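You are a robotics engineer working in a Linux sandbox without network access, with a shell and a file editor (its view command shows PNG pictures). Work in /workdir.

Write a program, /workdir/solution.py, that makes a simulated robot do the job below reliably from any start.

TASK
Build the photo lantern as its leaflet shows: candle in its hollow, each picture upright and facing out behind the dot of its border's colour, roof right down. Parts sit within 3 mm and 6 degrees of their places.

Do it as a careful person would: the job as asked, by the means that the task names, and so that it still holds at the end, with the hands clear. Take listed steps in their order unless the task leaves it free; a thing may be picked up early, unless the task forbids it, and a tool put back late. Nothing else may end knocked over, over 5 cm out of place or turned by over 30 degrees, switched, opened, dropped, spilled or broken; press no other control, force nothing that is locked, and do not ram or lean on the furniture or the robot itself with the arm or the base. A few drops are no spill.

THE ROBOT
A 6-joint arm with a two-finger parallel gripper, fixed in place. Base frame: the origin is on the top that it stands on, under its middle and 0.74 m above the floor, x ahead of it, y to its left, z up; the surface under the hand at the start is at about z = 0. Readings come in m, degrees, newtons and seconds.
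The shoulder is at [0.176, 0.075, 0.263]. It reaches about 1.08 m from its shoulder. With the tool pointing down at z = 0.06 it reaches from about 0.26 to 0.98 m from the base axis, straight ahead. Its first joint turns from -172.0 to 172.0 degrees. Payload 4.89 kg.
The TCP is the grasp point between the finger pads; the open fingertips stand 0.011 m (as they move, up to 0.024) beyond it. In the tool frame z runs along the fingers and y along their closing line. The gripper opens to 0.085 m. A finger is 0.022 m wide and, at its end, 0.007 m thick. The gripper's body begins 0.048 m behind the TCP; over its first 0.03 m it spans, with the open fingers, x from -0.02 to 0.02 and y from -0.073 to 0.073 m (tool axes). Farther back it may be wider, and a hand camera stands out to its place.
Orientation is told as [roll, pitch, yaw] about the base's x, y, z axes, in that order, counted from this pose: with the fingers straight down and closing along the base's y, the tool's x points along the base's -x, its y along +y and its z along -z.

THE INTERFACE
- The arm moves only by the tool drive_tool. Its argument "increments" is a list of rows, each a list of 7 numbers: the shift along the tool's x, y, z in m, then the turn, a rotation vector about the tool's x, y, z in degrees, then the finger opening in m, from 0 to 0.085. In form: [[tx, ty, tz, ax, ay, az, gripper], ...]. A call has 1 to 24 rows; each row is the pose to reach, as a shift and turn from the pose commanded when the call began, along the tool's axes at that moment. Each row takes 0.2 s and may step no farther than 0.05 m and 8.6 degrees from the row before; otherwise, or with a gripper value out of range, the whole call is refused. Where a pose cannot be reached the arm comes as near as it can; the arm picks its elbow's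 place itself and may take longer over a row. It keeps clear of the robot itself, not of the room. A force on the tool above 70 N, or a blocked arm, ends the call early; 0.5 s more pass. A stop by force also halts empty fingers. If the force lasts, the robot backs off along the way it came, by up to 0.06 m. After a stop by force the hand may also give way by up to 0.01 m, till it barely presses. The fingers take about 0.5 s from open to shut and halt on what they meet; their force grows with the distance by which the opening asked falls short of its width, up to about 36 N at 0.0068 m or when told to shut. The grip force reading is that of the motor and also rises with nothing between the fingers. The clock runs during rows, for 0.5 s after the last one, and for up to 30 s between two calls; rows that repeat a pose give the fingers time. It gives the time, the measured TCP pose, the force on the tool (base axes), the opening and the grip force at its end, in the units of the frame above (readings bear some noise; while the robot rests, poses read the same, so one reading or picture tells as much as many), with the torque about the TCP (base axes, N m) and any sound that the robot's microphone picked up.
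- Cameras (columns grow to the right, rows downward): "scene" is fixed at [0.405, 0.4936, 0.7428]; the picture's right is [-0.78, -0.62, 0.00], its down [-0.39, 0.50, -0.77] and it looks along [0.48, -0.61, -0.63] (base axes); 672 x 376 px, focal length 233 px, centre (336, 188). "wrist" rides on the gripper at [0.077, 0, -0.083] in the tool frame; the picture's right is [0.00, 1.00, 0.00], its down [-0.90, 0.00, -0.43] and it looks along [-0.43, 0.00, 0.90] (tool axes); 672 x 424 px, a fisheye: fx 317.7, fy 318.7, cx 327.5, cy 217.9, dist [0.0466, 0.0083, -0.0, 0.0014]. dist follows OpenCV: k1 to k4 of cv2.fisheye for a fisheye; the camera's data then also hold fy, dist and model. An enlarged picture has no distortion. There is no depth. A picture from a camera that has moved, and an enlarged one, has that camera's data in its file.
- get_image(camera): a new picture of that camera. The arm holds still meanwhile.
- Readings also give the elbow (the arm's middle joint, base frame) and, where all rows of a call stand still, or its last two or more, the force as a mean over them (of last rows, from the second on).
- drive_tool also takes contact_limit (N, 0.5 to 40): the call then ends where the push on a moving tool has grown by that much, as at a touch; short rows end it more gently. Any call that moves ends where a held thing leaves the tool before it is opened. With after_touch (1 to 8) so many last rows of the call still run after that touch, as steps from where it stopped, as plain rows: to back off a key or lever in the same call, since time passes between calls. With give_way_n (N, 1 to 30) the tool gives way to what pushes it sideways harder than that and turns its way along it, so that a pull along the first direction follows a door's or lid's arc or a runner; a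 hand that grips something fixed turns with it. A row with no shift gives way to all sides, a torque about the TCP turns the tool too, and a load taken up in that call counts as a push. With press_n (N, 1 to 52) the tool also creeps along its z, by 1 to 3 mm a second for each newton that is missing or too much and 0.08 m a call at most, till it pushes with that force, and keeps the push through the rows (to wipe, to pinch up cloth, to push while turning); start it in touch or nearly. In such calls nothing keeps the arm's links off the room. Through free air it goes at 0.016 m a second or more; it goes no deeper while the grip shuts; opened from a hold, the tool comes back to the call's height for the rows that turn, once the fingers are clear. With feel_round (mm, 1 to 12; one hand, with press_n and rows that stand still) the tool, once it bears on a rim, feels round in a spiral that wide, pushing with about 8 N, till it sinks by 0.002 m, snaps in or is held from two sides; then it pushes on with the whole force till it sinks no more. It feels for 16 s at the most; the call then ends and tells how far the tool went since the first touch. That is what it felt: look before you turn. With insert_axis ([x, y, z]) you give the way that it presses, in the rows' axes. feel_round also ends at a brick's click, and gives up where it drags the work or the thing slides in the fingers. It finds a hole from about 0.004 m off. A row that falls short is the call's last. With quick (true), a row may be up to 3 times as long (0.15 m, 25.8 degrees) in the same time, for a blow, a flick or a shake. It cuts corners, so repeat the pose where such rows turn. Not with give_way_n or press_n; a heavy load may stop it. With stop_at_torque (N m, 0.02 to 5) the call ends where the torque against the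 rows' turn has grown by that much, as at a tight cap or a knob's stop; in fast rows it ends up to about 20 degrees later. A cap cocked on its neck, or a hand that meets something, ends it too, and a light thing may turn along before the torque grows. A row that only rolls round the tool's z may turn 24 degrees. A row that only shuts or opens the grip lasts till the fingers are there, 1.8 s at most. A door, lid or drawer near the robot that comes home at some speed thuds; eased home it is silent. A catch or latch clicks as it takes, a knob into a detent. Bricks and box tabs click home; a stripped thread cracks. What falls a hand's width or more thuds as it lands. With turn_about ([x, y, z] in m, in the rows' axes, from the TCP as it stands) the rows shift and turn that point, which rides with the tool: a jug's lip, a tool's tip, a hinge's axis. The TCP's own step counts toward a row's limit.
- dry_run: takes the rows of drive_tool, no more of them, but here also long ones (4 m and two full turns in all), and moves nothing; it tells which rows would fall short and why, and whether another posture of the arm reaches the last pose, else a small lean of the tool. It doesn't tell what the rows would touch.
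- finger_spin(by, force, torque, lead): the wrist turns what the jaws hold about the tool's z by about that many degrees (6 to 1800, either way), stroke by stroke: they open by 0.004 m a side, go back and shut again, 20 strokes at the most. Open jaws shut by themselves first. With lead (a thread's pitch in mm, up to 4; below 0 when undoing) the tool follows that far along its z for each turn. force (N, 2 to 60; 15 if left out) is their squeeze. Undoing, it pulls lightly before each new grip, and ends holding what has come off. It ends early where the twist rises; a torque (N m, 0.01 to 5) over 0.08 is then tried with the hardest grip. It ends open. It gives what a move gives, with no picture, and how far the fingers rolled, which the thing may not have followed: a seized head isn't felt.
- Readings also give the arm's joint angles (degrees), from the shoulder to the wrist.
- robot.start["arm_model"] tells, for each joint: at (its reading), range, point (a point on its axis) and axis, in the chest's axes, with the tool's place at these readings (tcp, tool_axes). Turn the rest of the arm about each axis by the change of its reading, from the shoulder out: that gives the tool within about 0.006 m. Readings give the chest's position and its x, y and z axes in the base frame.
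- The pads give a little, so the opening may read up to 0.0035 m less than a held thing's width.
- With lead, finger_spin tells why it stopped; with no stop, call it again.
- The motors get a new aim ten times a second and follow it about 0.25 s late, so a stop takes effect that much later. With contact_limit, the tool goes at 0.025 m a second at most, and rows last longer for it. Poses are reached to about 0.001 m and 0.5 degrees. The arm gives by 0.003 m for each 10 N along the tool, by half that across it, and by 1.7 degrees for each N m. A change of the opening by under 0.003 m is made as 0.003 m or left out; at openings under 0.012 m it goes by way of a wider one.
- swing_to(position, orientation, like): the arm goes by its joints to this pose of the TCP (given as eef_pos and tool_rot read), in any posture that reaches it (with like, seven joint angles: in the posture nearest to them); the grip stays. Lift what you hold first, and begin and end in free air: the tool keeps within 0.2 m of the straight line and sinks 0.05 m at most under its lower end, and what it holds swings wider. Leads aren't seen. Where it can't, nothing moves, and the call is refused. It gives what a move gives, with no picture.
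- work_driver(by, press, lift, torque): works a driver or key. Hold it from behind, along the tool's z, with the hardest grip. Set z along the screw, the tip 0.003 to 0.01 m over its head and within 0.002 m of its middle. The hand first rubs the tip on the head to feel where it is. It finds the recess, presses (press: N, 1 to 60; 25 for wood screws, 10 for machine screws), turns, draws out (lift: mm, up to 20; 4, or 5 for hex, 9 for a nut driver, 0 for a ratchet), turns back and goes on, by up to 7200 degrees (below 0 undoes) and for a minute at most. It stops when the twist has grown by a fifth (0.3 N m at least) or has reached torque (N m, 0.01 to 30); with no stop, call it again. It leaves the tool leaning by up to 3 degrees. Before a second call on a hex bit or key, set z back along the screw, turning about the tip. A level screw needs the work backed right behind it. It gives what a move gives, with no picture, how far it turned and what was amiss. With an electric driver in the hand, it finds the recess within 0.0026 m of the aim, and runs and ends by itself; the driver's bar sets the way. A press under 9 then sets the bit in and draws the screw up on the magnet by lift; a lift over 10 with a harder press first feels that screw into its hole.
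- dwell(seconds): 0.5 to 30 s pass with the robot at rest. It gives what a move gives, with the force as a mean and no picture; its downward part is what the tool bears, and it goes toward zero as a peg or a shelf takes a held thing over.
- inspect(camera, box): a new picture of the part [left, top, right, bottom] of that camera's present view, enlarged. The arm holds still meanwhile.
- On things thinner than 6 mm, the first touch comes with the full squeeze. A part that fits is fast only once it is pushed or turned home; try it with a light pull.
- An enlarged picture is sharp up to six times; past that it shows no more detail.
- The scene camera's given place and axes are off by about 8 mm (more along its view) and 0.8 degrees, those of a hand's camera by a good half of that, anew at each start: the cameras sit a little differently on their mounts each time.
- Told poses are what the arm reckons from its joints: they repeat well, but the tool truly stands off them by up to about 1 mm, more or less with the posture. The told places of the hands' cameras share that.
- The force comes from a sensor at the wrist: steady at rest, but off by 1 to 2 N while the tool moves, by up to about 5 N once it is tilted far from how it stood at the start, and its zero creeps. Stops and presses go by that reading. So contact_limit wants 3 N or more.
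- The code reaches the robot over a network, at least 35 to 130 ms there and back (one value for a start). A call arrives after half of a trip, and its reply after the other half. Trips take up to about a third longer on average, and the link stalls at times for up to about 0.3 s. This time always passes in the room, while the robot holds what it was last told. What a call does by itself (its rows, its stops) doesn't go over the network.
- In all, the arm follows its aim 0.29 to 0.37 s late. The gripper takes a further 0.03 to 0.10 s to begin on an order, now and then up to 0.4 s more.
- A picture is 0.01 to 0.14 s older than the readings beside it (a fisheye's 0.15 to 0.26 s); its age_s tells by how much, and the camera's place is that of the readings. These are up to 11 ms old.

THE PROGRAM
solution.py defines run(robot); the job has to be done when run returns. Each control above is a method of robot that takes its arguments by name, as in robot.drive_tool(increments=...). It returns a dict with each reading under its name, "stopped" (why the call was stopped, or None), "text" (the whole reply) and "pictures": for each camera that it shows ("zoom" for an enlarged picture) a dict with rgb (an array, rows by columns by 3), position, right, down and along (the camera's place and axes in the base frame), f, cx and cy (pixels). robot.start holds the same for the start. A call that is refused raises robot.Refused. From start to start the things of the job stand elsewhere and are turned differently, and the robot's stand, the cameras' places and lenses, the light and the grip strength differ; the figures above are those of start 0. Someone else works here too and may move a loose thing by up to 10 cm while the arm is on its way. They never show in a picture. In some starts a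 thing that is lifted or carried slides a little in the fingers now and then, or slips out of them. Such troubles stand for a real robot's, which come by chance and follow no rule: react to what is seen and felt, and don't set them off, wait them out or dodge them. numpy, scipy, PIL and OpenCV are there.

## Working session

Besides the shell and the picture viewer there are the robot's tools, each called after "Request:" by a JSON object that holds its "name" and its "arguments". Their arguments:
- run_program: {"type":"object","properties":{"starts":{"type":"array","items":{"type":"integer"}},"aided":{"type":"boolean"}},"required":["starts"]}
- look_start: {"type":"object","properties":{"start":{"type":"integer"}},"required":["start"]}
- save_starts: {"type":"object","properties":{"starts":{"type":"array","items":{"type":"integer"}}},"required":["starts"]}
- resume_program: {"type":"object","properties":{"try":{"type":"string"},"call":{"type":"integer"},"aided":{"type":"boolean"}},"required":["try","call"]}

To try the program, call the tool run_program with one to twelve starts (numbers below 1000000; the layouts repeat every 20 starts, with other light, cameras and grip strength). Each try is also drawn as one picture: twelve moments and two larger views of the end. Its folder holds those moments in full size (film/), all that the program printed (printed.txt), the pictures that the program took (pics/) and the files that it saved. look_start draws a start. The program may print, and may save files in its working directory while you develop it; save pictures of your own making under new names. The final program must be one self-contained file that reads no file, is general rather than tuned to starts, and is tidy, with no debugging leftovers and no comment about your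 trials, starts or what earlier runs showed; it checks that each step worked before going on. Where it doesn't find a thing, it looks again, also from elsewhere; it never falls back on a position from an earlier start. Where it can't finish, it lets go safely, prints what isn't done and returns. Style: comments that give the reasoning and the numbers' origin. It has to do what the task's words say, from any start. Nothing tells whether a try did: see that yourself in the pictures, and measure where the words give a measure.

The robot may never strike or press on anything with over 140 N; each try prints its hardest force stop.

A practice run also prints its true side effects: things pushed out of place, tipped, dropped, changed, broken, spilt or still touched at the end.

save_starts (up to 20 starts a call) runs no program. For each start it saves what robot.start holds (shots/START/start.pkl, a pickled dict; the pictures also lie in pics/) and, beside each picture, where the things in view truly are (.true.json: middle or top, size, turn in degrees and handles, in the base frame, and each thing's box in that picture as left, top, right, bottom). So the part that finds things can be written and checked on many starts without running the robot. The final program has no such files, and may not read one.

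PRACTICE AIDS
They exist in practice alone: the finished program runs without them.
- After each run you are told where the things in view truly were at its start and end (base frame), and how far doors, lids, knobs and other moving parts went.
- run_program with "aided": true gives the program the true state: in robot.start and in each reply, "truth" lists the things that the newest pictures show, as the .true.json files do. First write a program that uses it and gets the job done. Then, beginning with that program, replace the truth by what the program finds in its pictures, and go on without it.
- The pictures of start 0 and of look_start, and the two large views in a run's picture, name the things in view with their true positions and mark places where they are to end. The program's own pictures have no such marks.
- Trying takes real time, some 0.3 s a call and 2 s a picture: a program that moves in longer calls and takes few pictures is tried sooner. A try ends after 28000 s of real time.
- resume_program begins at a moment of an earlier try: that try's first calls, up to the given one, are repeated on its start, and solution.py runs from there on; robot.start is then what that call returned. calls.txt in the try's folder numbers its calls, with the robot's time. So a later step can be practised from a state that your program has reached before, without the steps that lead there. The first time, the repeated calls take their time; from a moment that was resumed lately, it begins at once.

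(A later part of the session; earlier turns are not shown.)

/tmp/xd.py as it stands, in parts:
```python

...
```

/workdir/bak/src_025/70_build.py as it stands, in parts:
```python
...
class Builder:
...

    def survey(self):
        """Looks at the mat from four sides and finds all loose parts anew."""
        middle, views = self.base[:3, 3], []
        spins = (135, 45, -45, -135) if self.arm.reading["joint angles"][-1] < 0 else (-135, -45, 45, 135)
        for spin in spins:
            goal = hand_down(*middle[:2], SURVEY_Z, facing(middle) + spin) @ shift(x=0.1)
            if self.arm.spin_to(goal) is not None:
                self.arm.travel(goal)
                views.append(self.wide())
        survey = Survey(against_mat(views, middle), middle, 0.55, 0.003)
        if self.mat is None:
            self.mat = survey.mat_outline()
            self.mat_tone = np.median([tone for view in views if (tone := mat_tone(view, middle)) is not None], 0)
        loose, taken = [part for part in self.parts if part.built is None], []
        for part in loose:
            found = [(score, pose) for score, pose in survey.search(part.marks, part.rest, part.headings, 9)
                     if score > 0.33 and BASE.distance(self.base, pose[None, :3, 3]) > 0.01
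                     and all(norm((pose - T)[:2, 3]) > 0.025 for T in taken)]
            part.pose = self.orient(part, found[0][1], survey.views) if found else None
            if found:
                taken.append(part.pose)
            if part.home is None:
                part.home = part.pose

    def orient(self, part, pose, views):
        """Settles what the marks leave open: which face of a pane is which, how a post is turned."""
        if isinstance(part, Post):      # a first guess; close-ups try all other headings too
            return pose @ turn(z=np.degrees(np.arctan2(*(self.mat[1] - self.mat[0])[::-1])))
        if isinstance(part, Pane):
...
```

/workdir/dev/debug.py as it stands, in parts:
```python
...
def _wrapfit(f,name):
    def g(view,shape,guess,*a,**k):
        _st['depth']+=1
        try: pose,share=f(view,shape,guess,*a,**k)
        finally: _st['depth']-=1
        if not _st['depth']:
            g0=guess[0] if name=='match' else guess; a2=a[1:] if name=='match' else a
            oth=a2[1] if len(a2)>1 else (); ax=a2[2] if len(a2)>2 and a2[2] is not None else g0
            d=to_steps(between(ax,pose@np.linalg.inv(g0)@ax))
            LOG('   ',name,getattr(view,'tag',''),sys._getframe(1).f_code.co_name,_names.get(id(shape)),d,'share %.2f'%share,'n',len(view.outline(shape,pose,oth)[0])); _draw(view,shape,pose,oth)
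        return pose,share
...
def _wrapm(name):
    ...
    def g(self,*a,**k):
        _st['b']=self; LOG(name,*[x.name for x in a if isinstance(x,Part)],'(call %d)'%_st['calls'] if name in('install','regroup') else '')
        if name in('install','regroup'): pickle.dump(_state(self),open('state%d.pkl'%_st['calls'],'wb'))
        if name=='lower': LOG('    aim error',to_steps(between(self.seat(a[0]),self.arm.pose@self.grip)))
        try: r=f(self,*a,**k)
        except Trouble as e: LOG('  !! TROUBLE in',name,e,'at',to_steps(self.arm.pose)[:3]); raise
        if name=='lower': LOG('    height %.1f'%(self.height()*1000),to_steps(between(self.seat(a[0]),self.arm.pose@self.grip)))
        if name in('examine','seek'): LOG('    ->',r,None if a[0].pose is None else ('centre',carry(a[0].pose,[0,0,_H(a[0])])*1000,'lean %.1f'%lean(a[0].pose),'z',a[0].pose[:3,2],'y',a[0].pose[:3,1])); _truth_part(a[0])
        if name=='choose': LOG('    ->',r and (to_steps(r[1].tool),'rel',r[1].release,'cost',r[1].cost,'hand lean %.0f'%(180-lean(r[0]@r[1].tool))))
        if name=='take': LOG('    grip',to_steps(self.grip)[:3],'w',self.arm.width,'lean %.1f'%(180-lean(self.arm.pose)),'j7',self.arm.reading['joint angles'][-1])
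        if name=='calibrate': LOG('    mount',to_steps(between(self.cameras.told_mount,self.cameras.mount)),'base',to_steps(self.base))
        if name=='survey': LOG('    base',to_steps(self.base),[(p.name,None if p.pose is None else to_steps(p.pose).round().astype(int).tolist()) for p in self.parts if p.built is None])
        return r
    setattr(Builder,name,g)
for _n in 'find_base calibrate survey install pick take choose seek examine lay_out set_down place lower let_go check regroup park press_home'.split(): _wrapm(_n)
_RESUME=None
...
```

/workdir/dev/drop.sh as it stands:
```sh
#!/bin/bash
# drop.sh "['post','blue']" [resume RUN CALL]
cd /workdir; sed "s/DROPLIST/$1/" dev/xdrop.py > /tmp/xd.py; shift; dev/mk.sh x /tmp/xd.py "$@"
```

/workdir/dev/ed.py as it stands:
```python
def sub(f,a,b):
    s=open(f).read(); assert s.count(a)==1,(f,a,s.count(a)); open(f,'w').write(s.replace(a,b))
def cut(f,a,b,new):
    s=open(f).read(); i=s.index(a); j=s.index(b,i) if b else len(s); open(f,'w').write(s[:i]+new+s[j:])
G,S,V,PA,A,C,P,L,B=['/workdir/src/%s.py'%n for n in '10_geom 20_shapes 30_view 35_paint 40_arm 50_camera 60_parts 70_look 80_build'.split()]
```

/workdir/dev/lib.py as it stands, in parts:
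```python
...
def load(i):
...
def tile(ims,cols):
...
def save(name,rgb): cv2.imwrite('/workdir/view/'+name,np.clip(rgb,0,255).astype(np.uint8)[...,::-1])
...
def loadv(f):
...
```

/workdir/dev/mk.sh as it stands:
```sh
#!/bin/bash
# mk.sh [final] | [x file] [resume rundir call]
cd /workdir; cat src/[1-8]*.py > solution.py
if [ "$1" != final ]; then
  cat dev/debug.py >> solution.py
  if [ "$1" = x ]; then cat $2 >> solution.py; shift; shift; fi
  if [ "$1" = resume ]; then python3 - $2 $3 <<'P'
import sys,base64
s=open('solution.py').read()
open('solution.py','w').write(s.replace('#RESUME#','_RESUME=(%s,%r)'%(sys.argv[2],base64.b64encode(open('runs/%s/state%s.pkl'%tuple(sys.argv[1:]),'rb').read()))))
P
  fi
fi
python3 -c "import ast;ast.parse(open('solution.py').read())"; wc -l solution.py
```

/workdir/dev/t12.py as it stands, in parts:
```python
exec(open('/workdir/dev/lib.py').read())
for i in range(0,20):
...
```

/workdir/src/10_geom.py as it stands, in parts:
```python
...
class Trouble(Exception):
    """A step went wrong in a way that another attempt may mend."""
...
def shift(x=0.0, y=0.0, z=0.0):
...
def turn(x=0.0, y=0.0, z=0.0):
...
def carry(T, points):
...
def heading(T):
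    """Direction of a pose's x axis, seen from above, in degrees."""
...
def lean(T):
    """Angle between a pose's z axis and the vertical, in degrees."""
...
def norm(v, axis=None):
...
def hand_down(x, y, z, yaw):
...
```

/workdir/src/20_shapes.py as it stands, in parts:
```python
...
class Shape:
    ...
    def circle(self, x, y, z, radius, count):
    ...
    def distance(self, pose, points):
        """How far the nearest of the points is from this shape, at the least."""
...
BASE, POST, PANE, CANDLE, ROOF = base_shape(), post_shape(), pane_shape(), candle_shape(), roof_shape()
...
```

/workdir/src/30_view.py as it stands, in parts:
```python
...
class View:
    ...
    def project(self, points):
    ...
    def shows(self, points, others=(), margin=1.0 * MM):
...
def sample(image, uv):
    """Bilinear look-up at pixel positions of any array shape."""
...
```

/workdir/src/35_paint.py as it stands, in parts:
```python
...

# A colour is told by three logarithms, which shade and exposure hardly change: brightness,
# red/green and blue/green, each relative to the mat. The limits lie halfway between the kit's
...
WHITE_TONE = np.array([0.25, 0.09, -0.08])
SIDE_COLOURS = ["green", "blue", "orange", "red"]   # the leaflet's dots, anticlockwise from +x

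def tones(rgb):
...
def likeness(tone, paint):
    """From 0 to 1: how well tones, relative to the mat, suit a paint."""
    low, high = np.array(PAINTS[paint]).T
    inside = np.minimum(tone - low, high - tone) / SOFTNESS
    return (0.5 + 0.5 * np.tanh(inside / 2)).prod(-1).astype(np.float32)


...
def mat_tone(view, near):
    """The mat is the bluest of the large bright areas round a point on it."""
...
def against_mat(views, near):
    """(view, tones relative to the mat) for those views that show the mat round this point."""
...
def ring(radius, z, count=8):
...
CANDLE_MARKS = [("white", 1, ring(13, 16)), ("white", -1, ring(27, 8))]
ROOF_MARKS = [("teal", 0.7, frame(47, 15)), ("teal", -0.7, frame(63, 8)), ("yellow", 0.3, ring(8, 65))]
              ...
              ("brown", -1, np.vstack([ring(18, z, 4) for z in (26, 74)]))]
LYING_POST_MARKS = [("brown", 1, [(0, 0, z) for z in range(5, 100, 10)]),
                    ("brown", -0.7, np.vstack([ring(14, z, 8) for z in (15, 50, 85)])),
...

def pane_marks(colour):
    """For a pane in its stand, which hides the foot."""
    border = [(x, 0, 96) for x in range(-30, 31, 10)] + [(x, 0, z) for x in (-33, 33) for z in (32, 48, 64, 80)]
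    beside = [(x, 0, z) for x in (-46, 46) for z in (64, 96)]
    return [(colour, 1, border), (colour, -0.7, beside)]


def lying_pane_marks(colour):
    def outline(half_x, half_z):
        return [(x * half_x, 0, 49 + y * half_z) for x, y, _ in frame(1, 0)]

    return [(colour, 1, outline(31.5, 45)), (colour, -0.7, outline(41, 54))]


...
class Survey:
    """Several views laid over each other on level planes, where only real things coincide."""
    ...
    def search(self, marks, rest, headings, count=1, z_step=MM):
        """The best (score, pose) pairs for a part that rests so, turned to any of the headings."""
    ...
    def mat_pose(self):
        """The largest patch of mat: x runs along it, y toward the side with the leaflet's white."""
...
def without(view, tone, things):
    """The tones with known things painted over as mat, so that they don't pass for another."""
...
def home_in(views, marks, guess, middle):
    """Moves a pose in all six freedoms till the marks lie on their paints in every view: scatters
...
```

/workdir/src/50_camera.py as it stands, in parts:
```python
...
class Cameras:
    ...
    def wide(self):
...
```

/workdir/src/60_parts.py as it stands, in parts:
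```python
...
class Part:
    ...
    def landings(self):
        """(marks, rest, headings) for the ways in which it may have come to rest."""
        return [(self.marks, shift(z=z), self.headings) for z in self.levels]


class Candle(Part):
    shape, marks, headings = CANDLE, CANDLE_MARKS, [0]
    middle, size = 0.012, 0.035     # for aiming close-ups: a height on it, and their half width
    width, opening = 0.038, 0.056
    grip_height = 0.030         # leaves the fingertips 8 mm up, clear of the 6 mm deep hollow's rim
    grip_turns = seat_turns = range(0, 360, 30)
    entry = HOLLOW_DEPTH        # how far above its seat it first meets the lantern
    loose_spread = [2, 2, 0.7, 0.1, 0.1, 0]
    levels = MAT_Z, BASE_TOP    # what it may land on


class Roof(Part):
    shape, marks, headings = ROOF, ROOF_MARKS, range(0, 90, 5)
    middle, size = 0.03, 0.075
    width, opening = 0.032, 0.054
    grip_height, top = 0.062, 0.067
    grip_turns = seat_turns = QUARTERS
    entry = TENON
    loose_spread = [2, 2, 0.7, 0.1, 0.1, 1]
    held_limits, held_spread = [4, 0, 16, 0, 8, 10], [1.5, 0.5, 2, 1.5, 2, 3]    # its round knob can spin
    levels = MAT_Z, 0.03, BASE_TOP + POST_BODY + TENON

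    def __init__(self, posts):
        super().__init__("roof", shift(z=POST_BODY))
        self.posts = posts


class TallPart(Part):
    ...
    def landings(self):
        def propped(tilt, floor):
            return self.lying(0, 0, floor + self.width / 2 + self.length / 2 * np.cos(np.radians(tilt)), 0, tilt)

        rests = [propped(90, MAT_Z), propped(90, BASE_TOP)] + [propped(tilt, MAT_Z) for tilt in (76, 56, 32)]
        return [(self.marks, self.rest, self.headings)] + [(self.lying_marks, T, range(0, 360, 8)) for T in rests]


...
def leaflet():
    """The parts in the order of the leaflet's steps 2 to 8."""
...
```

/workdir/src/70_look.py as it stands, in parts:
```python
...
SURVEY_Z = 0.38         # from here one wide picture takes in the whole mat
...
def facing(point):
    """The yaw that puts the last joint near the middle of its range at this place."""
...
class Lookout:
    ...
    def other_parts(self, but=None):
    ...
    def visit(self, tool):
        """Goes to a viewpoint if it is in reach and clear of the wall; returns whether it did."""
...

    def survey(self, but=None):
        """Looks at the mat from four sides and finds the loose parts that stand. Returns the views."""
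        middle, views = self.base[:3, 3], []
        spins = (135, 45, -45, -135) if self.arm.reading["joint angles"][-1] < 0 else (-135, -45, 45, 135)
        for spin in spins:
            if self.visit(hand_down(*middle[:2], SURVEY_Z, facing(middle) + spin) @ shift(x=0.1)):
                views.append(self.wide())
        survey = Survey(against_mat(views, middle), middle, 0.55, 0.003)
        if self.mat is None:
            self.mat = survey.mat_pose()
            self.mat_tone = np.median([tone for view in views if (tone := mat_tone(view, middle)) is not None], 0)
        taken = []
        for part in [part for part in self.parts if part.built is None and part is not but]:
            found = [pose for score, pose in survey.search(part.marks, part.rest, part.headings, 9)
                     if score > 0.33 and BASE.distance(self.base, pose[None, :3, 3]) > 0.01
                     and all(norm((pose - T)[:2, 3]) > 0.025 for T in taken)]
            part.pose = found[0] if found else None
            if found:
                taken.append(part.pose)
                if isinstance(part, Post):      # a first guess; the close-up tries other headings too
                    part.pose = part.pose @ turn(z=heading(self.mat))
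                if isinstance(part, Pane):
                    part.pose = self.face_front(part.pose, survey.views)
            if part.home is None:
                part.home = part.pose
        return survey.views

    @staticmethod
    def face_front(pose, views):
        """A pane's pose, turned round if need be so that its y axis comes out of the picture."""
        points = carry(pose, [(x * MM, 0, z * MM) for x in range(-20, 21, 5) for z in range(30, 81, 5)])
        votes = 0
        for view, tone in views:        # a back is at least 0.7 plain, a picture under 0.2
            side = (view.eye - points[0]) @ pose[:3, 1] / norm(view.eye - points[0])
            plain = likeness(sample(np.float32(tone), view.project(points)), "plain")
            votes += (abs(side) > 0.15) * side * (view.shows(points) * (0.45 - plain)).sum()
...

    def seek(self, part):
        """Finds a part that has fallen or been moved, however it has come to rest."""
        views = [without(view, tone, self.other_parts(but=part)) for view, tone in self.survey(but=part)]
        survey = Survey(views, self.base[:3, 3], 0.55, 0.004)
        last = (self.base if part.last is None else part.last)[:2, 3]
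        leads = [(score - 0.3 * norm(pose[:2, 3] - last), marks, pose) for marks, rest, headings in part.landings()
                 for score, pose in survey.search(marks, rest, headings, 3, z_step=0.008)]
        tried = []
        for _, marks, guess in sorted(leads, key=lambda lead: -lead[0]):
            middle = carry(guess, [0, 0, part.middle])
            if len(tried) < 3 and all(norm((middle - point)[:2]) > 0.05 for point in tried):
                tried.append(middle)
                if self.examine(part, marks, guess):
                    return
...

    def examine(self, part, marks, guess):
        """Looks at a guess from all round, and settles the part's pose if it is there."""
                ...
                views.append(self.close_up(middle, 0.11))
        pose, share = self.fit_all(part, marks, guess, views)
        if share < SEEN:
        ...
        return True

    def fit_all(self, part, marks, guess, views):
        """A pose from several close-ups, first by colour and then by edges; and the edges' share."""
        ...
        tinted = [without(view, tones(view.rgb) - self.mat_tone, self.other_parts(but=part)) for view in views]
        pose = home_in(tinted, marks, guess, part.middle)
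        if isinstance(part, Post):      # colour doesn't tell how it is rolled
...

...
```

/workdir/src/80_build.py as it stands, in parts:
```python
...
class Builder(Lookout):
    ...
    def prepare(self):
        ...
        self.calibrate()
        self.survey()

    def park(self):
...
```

View /workdir/view/b.png

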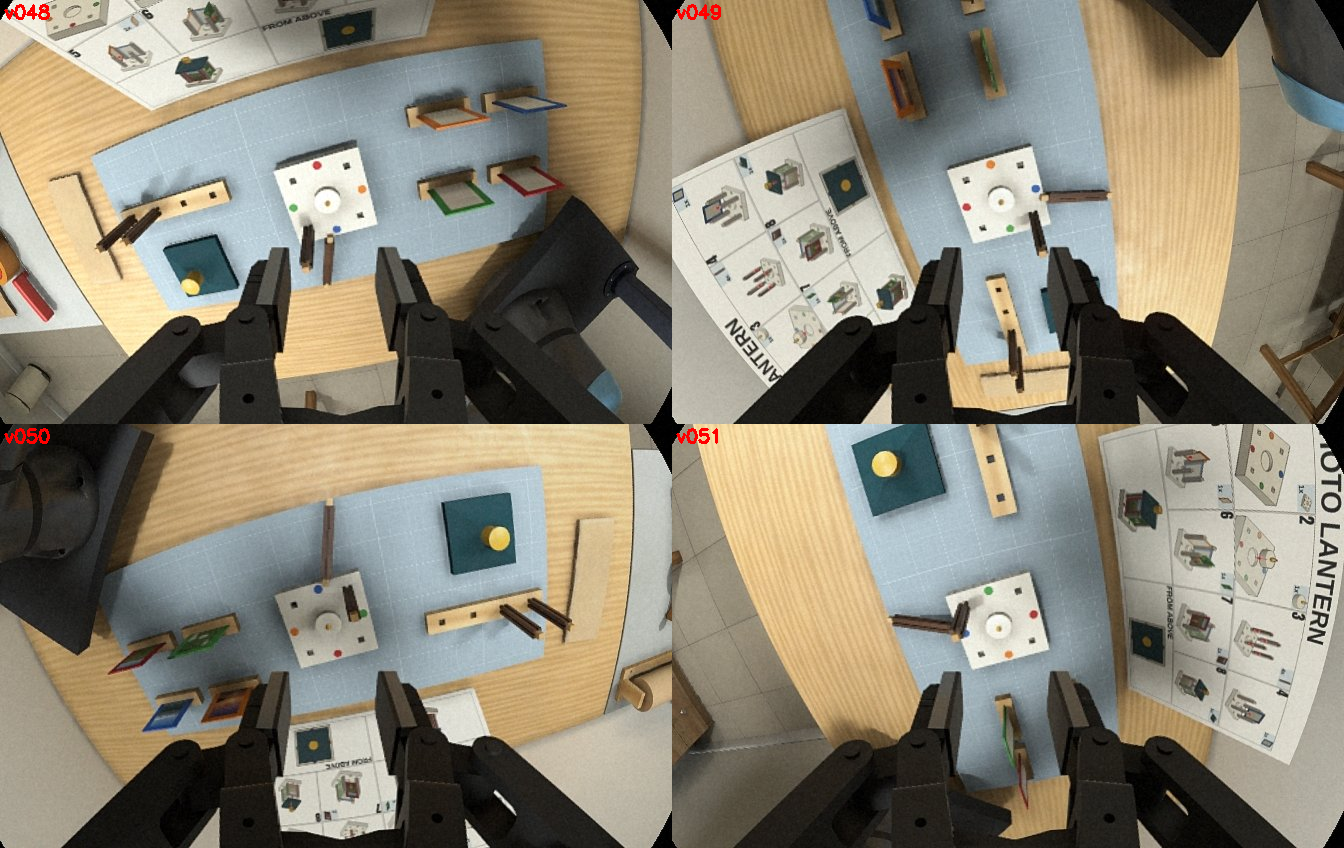

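```bash
cd /workdir; cat > dev/s1.py <<'E'
exec(open('dev/lib.py').read())
vs=[loadv('runs/029_start0/v%03d.pkl'%k) for k in (48,49,50,51)]
S=vs[0].d['state']; base=S['builder']['base']
tv=against_mat(vs,base[:3,3])
c=np.array([0.42,0.108,0.029]); d=c-base[:3,3]; d[2]=0
ims=[]
for v,t in tv:
    uv=v.project(c); u,w=uv.round().astype(int)
    print(t[w-2:w+3,u].T, t[w,u-2:u+3].T)
    ims.append(np.hstack([v.rgb,np.repeat(likeness(t,'brown')[...,None]*255,3,2)]))
save('a.png',tile(ims[:3],1))
E
python3 dev/s1.py
```

```text
[[-0.7  -0.73 -0.72 -0.77 -0.79]
 [ 0.37  0.38  0.35  0.35  0.35]
 [-0.27 -0.27 -0.28 -0.29 -0.3 ]] [[-0.79 -0.74 -0.72 -0.74 -0.82]
 [ 0.37  0.36  0.35  0.34  0.35]
 [-0.3  -0.29 -0.28 -0.28 -0.28]]
[[-0.72 -0.69 -0.62 -0.6  -0.63]
 [ 0.29  0.28  0.31  0.3   0.31]
 [-0.22 -0.22 -0.2  -0.2  -0.21]] [[-0.63 -0.6  -0.62 -0.6  -0.61]
 [ 0.29  0.29  0.31  0.3   0.32]
 [-0.21 -0.2  -0.2  -0.2  -0.17]]
[[-0.67 -0.67 -0.7  -0.73 -0.73]
 [ 0.23  0.23  0.23  0.23  0.24]
 [-0.16 -0.16 -0.16 -0.17 -0.14]] [[-0.74 -0.74 -0.7  -0.61 -0.58]
 [ 0.25  0.25  0.23  0.27  0.27]
 [-0.14 -0.14 -0.16 -0.14 -0.16]]
[[-1.12 -0.79 -0.72 -0.7  -0.74]
 [ 0.34  0.3   0.33  0.36  0.33]
 [-0.28 -0.23 -0.24 -0.21 -0.23]] [[-0.73 -0.72 -0.72 -0.71 -0.68]
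 [ 0.33  0.33  0.33  0.34  0.35]
 [-0.24 -0.24 -0.24 -0.23 -0.23]]
```

View /workdir/view/a.png

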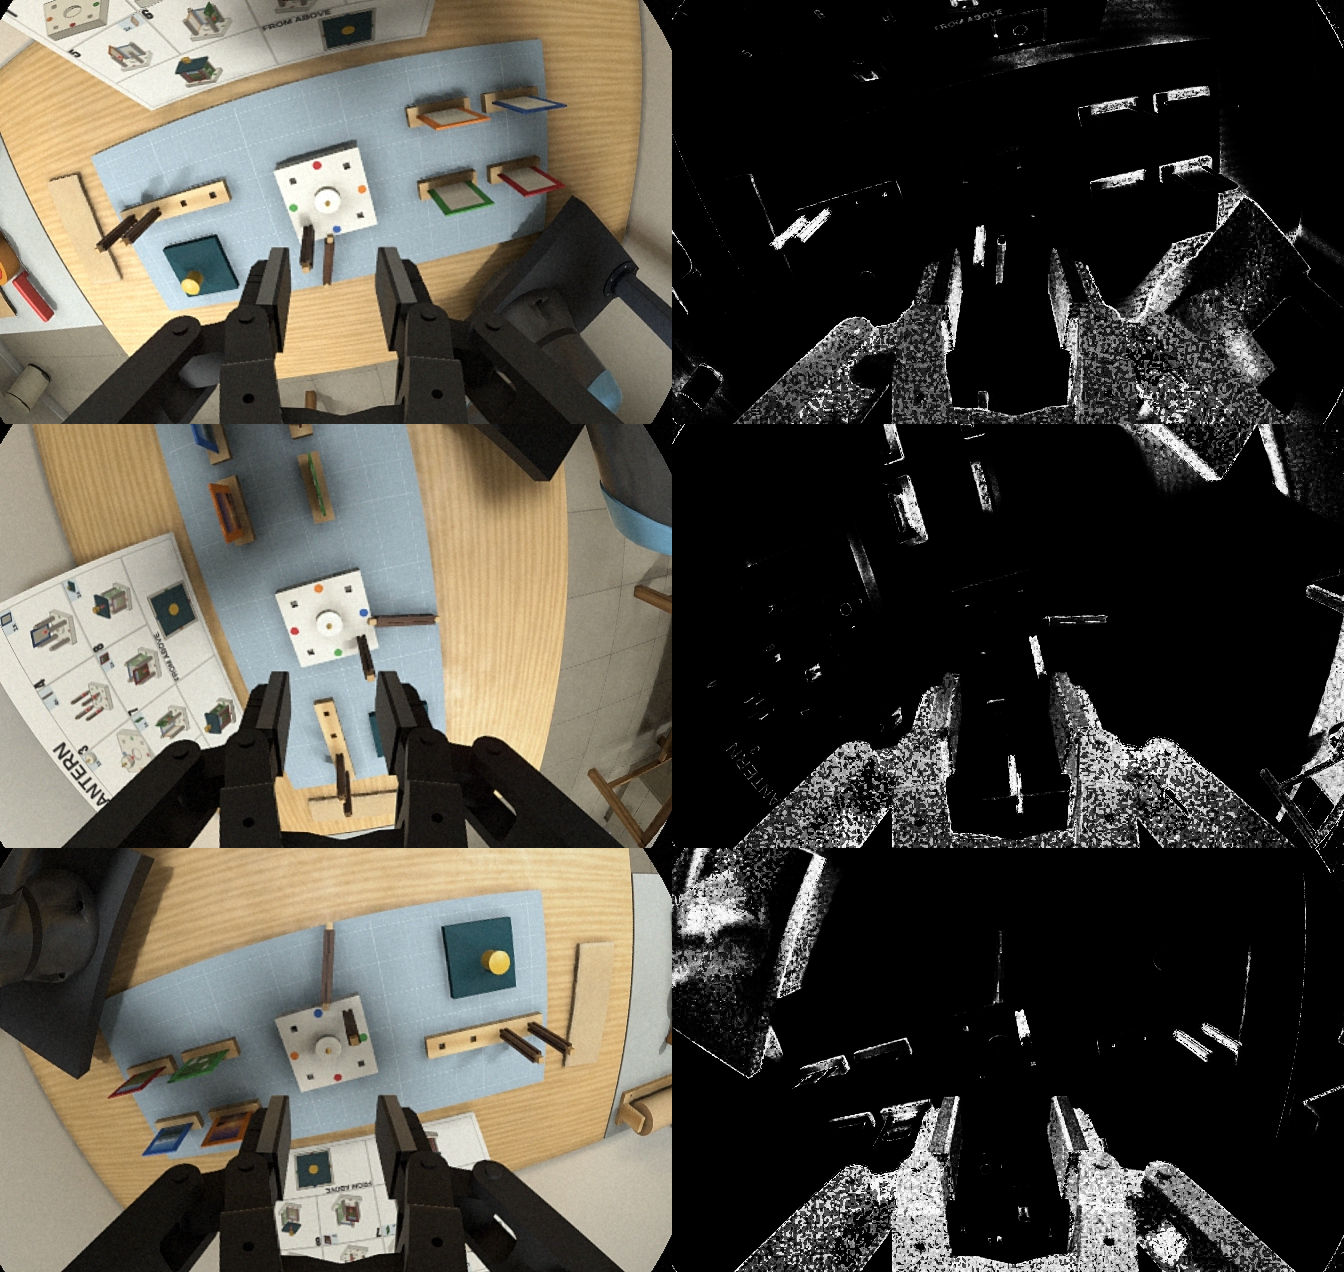

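```bash
cd /workdir; cat > dev/s2.py <<'E'
exec(open('dev/lib.py').read())
import collections
D=collections.defaultdict(list)
for run in sorted(glob.glob('runs/02[58]_*')):
    fs=[f for f in sorted(glob.glob(run+'/v0*.pkl'))[:22] if 'survey' in pickle.load(open(f,'rb'))['by']][:4]
    vs=[loadv(f) for f in fs]
    st=sorted(glob.glob(run+'/state*.pkl'),key=lambda f:int(f.split('state')[1][:-4]))[0]
    S=pickle.load(open(st,'rb')); base=S['builder']['base']
    for v,t in against_mat(vs,base[:3,3]):
        t=cv2.blur(t.astype(np.float32),(2,2))
        m=likeness(t,'brown'); 
        post=np.zeros(t.shape[:2],np.uint8); stand=post.copy()
        for p in S['parts']:
            if p['pose'] is None: continue
            if 'post' in p['name']:
                pts=carry(p['pose'],[(0,0,z) for z in np.arange(.03,.08,.01)]); pts=pts[v.shows(pts,margin=.01)]
                if len(pts):
                    uv=v.project(pts); nb=sample(t,uv[:,None]+np.array([(i,j) for i in(-2,0,2) for j in(-2,0,2)])); 
                    D['post']+=list(nb[np.arange(len(nb)),nb[...,0].argsort(1)[:,2]])
            if 'pane' in p['name']:
                pts=carry(p['pose'],[(x,y,.007) for x in (-.03,0,.03) for y in(-.015,.015)]); pts=pts[v.shows(pts,margin=.01)]
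                if len(pts): D['stand']+=[x for x in sample(t,v.project(pts)) if x[0]<-.4 and x[2]<-.1 and 0<x[1]<.55]
W=600
im=np.full((W,2*W,3),255,np.uint8)
for k,c in (('post',(0,0,200)),('stand',(0,160,0))):
    A=np.array(D[k]); print(k,len(A),np.percentile(A,[2,10,50,90,98],axis=0),np.percentile(A[:,1]+A[:,2],[2,10,50,90,98]))
    for a in A:
        cv2.circle(im,(int(a[1]*W/.6),int(-a[2]*W/.7)),1,c,-1); cv2.circle(im,(W+int(-a[0]*W/2.5),int((.3-a[1]-a[2])*W/.6)),1,c,-1)
cv2.imwrite('view/a.png',im)
E
python3 dev/s2.py
```

```text
post 675 [[-1.69  0.19 -0.4 ]
 [-1.56  0.23 -0.31]
 [-1.37  0.31 -0.23]
 [-1.12  0.37 -0.15]
 [-0.92  0.4  -0.12]] [-0.04  0.02  0.07  0.14  0.17]
stand 553 [[-1.36  0.09 -0.53]
 [-1.25  0.15 -0.41]
 [-1.    0.25 -0.31]
 [-0.5   0.36 -0.17]
 [-0.42  0.51 -0.12]] [-0.26 -0.11 -0.05  0.01  0.18]
```

```bash
cd /workdir; python3 - <<'E'
exec(open('dev/ed.py').read())
cut(PA,"# A colour is told by three","SIDE_COLOURS",'''# A colour is told by logarithms that shade and exposure hardly change, each relative to the mat:
# brightness, red/green, blue/green and, as the sum of those two, pinkness. The limits lie halfway
# between the kit's colours and those of the mat and the wood, which has about (0.25, -0.35, -0.1).
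ANY = (-9, 9)
PAINTS = {
    "mat": ((-0.8, 0.25), (-0.06, 0.05), (-0.05, 0.07), ANY),
    "white": ((0.1, 9), (-0.02, 0.16), (-0.2, 0.05), ANY),
    "green": (ANY, (-9, -0.12), (-9, -0.25), ANY),
    "blue": (ANY, (-9, 0.05), (0.13, 9), ANY),
    "orange": (ANY, (0.4, 9), (-9, -0.38), ANY),
    "red": (ANY, (0.48, 9), (-0.33, 9), ANY),
    "brown": ((-9, -0.85), (0.15, 0.45), (-0.42, -0.1), ANY),       # a post's shaded sides
    "lit brown": ((-9, -0.35), (0.15, 0.45), (-0.42, -0.1), (0, 9)),
    "teal": ((-9, -0.4), (-9, -0.2), (-0.15, 0.15), ANY),
    "yellow": ((-0.6, 9), (0.0, 0.36), (-9, -0.47), ANY),
    "plain": (ANY, (0.03, 0.24), (-0.3, -0.03), ANY),       # a pane's back
    "hole": ((-9, -0.1), (-0.1, 0.3), (-0.35, 0.15), ANY),
}
SOFTNESS = np.array([0.06, 0.025, 0.025, 0.025])        # about the grain in those figures
WHITE_TONE = np.array([0.25, 0.09, -0.08])
''')
sub(PA,"    inside = np.minimum(tone - low","    tone = np.concatenate([tone, tone[..., 1:2] + tone[..., 2:]], -1)\n    inside = np.minimum(tone - low")
cut(PA,"LYING_POST_MARKS","\n\ndef pane_marks",'''FALLEN_POST_MARKS = [("lit brown", 1, [(0, 0, z) for z in (3, 6, 14, 26, 38, 50, 62, 74, 86, 94, 97)]),
                     ("lit brown", -0.7, np.vstack([ring(14, z, 8) for z in (15, 50, 85)])),
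                     ("lit brown", -0.3, [(0, 0, -8), (0, 0, 108)])]
''')
import re
for f in (PA,P,L,B):
    s=open(f).read().replace('LYING_POST_MARKS','FALLEN_POST_MARKS').replace('lying_marks','fallen_marks').replace('lying_pane_marks','fallen_pane_marks'); open(f,'w').write(s)
# survey split
cut(L,"    def survey(self, but=None):","    @staticmethod",'''    def survey(self):
        """Wide views of the mat from four sides, with their tones."""
        middle, views = self.base[:3, 3], []
        spins = (135, 45, -45, -135) if self.arm.reading["joint angles"][-1] < 0 else (-135, -45, 45, 135)
        for spin in spins:
            if self.visit(hand_down(*middle[:2], SURVEY_Z, facing(middle) + spin) @ shift(x=0.1)):
                views.append(self.wide())
        return against_mat(views, middle)

    def find_parts(self):
        """Finds the mat, and the parts as they stand at the start."""
        middle = self.base[:3, 3]
        survey = Survey(self.survey(), middle, 0.55, 0.003)
        self.mat = survey.mat_pose()
        self.mat_tone = np.median([mat_tone(view, middle) for view, _ in survey.views], 0)
        taken = []
        for part in self.parts:
            found = [pose for score, pose in survey.search(part.marks, part.rest, part.headings, 9)
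                     if score > 0.33 and BASE.distance(self.base, pose[None, :3, 3]) > 0.01
                     and all(norm((pose - T)[:2, 3]) > 0.025 for T in taken)]
            if found:
                pose = found[0]
                if isinstance(part, Post):      # a first guess; the close-up tries other headings too
                    pose = pose @ turn(z=heading(self.mat))
                part.home = part.pose = self.face_front(pose, survey.views) if isinstance(part, Pane) else pose
                taken.append(pose)

''')
cut(L,"    def seek(self, part):","    def examine",'''    def leads(self, part, views):
        """Poses where the part's colours show, the likeliest first and 5 cm apart."""
        views = [without(view, tone, self.other_parts(but=part)) for view, tone in views]
        survey = Survey(views, self.base[:3, 3], 0.55, 0.004)
        last = (self.base if part.last is None else part.last)[:2, 3]
        found = [(score - 0.3 * norm(pose[:2, 3] - last), pose) for rest, headings in part.landings()
                 for score, pose in survey.search(part.fallen_marks, rest, headings, 3, z_step=0.008)]
        middles = []
        for score, pose in sorted(found, key=lambda lead: -lead[0]):
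            middle = carry(pose, [0, 0, part.middle])[:2]
            if all(norm(middle - other) > 0.05 for other in middles):
                middles.append(middle)
                yield score, pose

    def seek(self, part):
        """Finds a part that has fallen or been moved, however it has come to rest."""
        if not any(self.examine(part, guess) for _, guess in itertools.islice(self.leads(part, self.survey()), 3)):
            raise Trouble(f"the {part.name} is nowhere to be seen")

''')
sub(L,"def examine(self, part, marks, guess)","def examine(self, part, guess)")
sub(L,"self.fit_all(part, marks, guess, views)","self.fit_all(part, guess, views)")
sub(L,"def fit_all(self, part, marks, guess, views)","def fit_all(self, part, guess, views)")
sub(L,"home_in(tinted, marks,","home_in(tinted, part.fallen_marks,")
sub(B,"self.examine(part, part.fallen_marks, part.pose)","self.examine(part, part.pose)")
sub(B,"        self.survey()\n","        self.find_parts()\n")
sub(P,'''        """(marks, rest, headings) for the ways in which it may have come to rest."""
        return [(self.marks, shift(z=z), self.headings) for z in self.levels]''','''        """(rest, headings) for the ways in which it may have come to rest."""
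        return [(shift(z=z), self.headings) for z in self.levels]''')
sub(P,"return [(self.marks, self.rest, self.headings)] + [(self.fallen_marks, T, range(0, 360, 8)) for T in rests]","return [(self.rest, self.headings)] + [(T, range(0, 360, 8)) for T in rests]")
sub(P,"shape, marks, headings = CANDLE, CANDLE_MARKS, [0]","shape, marks, fallen_marks, headings = CANDLE, CANDLE_MARKS, CANDLE_MARKS, [0]")
sub(P,"shape, marks, headings = ROOF, ROOF_MARKS, range(0, 90, 5)","shape, marks, fallen_marks, headings = ROOF, ROOF_MARKS, ROOF_MARKS, range(0, 90, 5)")
sub('dev/debug.py',"if name=='survey'","if name=='find_parts'"); sub('dev/debug.py',"calibrate survey install","calibrate find_parts install")
sub('dev/debug.py',"if not _st['depth']:","if not _st['depth'] and sys._getframe(1).f_code.co_name!='<genexpr>':")
E
cat >> dev/lib.py <<'E'
def fake(v):
    """A Builder without a robot, in the state saved with a view."""
    b=Builder.__new__(Builder); S=v.d['state']; b.parts=leaflet(); b.__dict__.update(S['builder'])
    for p,d in zip(b.parts,S['parts']): p.__dict__.update(d)
    b.held=None if S['held'] is None else b.parts[S['held']]
    return b
TN={'candle':'candle','post':'post','blue':'lake','orange':'sunset','green':'daisy','red':'poppy','roof':'roof'}
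def cen(p,T): return carry(T,[0,0,{'candle':.0175,'post':.05,'roof':.0335}.get(p.name.split()[0],.049)])
def near_truth(v,p,T):
    c=cen(p,T); t=min([t for t in v.d['truth'] if TN[p.name.split()[0]] in t['name']] or [dict(centre=[9,9,9],tilt=0,yaw=0)],key=lambda t:norm(t['centre']-c))
    return 'off %s lean %.1f (true %s)'%(((c-t['centre'])*1000).round(1),lean(T),t['tilt'])
def episodes(run):
    """[(kind, views)] for consecutive survey / examine views"""
    out=[]
    for f in sorted(glob.glob('/workdir/runs/%s/v*.pkl'%run)):
        by=pickle.load(open(f,'rb'))['by']; k='survey' if 'survey' in by and 'seek' in by else 'examine' if 'examine' in by and 'right_way_up' not in by else None
        if out and out[-1][0]==k and len(out[-1][1])<4: out[-1][1].append(f)
        else: out.append((k,[f]))
    return [e for e in out if e[0]]
E
cat > dev/s3.py <<'E'
exec(open('dev/lib.py').read())
for k,fs in episodes(sys.argv[1])[:int(sys.argv[2])]:
    if k!='survey': continue
    vs=[loadv(f) for f in fs]; b=fake(vs[0]); p=[p for p in b.parts if p.built is None][0]
    t=time.time(); L=list(itertools.islice(b.leads(p,against_mat(vs,b.base[:3,3])),4))
    print(fs[0][-8:],p.name,'%.1fs'%(time.time()-t))
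    for s,T in L: print('   %.2f'%s,(cen(p,T)*1000).round(),near_truth(vs[0],p,T))
E
python3 dev/s3.py 029_start0 9
```

```text
(no output)
```

```bash
cd /workdir; python3 - <<'E'
import pickle
for k in (4,8,21,25,48): print(pickle.load(open('runs/029_start0/v%03d.pkl'%k,'rb'))['by'])
E
```

```text
['wide', 'wide', 'survey', 'g']
['close_up', 'close_up', 'examine', 'g']
['wide', 'wide', 'survey', 'g']
['close_up', 'close_up', 'examine', 'g']
['wide', 'wide', 'survey', 'g']
```

```bash
cd /workdir; sed -i "s/'survey' in by and 'seek' in by/'survey' in by and 'find_parts' not in by/" dev/lib.py; python3 dev/s3.py 029_start0 9
```

```text
v004.pkl candle 1.9s
   0.77 [558. 167.  27.] off [-3.6  3.5 -0.5] lean 0.0 (true 0)
   0.34 [1018.  -13.   53.] off [ 456.4 -176.5   25.5] lean 0.0 (true 0)
   0.33 [1018.  327.   27.] off [456.4 163.5  -0.5] lean 0.0 (true 0)
   0.30 [798. 543.  27.] off [236.4 379.5  -0.5] lean 0.0 (true 0)
v021.pkl post 1 8.9s
   0.44 [531.  74.  73.] off [-4.2  2.4  3. ] lean 0.0 (true 1)
   0.29 [139.  98.  58.] off [-396.2   26.4  -11.6] lean 32.0 (true 1)
   0.26 [135.  50.  58.] off [-400.2  -21.6  -11.6] lean 32.0 (true 1)
   0.22 [143. -30.  58.] off [-392.2 -101.6  -11.6] lean 32.0 (true 1)
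v031.pkl post 1 9.1s
   0.41 [634.  98.  73.] off [-0.1  0.5  0. ] lean 0.0 (true 0)
   0.30 [138.  38.  58.] off [-397.1  -33.5  -11.6] lean 32.0 (true 1)
   0.25 [126.  86.  44.] off [-409.1   14.5  -26. ] lean 56.0 (true 1)
   0.22 [1010.  526.   44.] off [260.9 313.5 -29. ] lean 56.0 (true 0)
v048.pkl post 2 8.8s
   0.56 [419. 111.  28.] off [-1.3  2.7 -0.9] lean 76.0 (true 104)
   0.36 [135.  91.  58.] off [-285.3  -17.3   29.4] lean 32.0 (true 104)
   0.23 [715. -57.  73.] off [   3.7 -232.3    0. ] lean 0.0 (true 0)
   0.21 [115.  11.  28.] off [-305.3  -97.3   -0.9] lean 76.0 (true 104)
```

```bash
cd /workdir; python3 - <<'E'
exec(open('dev/ed.py').read())
sub(L,"            if all(norm(middle - other) > 0.05 for other in middles):","            if 0.24 < norm(middle) < 0.95 and all(norm(middle - other) > 0.05 for other in middles):")
sub(L,'"""Poses where the part\'s colours show, the likeliest first and 5 cm apart."""','"""Poses in the arm\'s reach where the part\'s colours show, the likeliest first and 5 cm apart."""')
E
dev/drop.sh "['post']" resume 028_start0 82
```

```text
1755 solution.py
```

Request:
{"name": "resume_program", "arguments": {"try": "028_start0", "call": 82, "aided": true}}

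```text
start 0: the program ran to its end; ended at 681 s after 561 calls; force stops 0; side effects: none; picture: runs/030_start0/film.png
truly, at the start (base frame, m): plaster lantern base middle [0.48, 0.009, 0.022], turned 47.0 degrees; battery candle middle [0.56, 0.161, 0.027], turned -50.0 degrees; grooved post middle [0.749, 0.213, 0.073], turned -135.0 degrees; grooved post middle [0.711, 0.175, 0.073], turned -135.0 degrees; grooved post middle [0.672, 0.136, 0.073], turned -135.0 degrees; grooved post middle [0.634, 0.098, 0.073], turned -135.0 degrees; lake pane middle [0.323, -0.268, 0.058], turned -135.0 degrees; sunset pane middle [0.408, -0.183, 0.058], turned -135.0 degrees; daisy pane middle [0.326, -0.101, 0.058], turned -135.0 degrees; poppy pane middle [0.241, -0.186, 0.058], turned -135.0 degrees; lantern roof middle [0.603, 0.244, 0.043], turned -135.0 degrees; photo lantern leaflet middle [0.701, -0.186, 0.133], turned -136.0 degrees
truly, at the end (base frame, m): plaster lantern base middle [0.48, 0.009, 0.022], turned 47.0 degrees; grooved post middle [0.424, 0.007, 0.085], turned -132.0 degrees; grooved post middle [0.478, 0.066, 0.085], turned -43.0 degrees; grooved post middle [0.537, 0.011, 0.085], turned -133.0 degrees; lake pane middle [0.451, 0.036, 0.084], turned -133.0 degrees; daisy pane middle [0.508, 0.039, 0.084], turned 138.0 degrees; lantern roof middle [0.481, 0.009, 0.169], turned 137.0 degrees; photo lantern project board middle [0.479, 0.007, 0.013], turned -135.0 degrees; photo lantern leaflet middle [0.701, -0.186, 0.133], turned -136.0 degrees
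the arm didn't get there (the held thing left the tool)
the post 1 isn't in the fingers
the arm didn't get there (the held thing left the tool)
the arm didn't get there (the held thing left the tool)
the post 3 isn't in the fingers
the arm didn't get there (the held thing left the tool)
the arm didn't get there (stopped in row 7: the held thing left the tool; the commanded pose is now the measured one)
the roof isn't in the fingers
The lantern is built.
```

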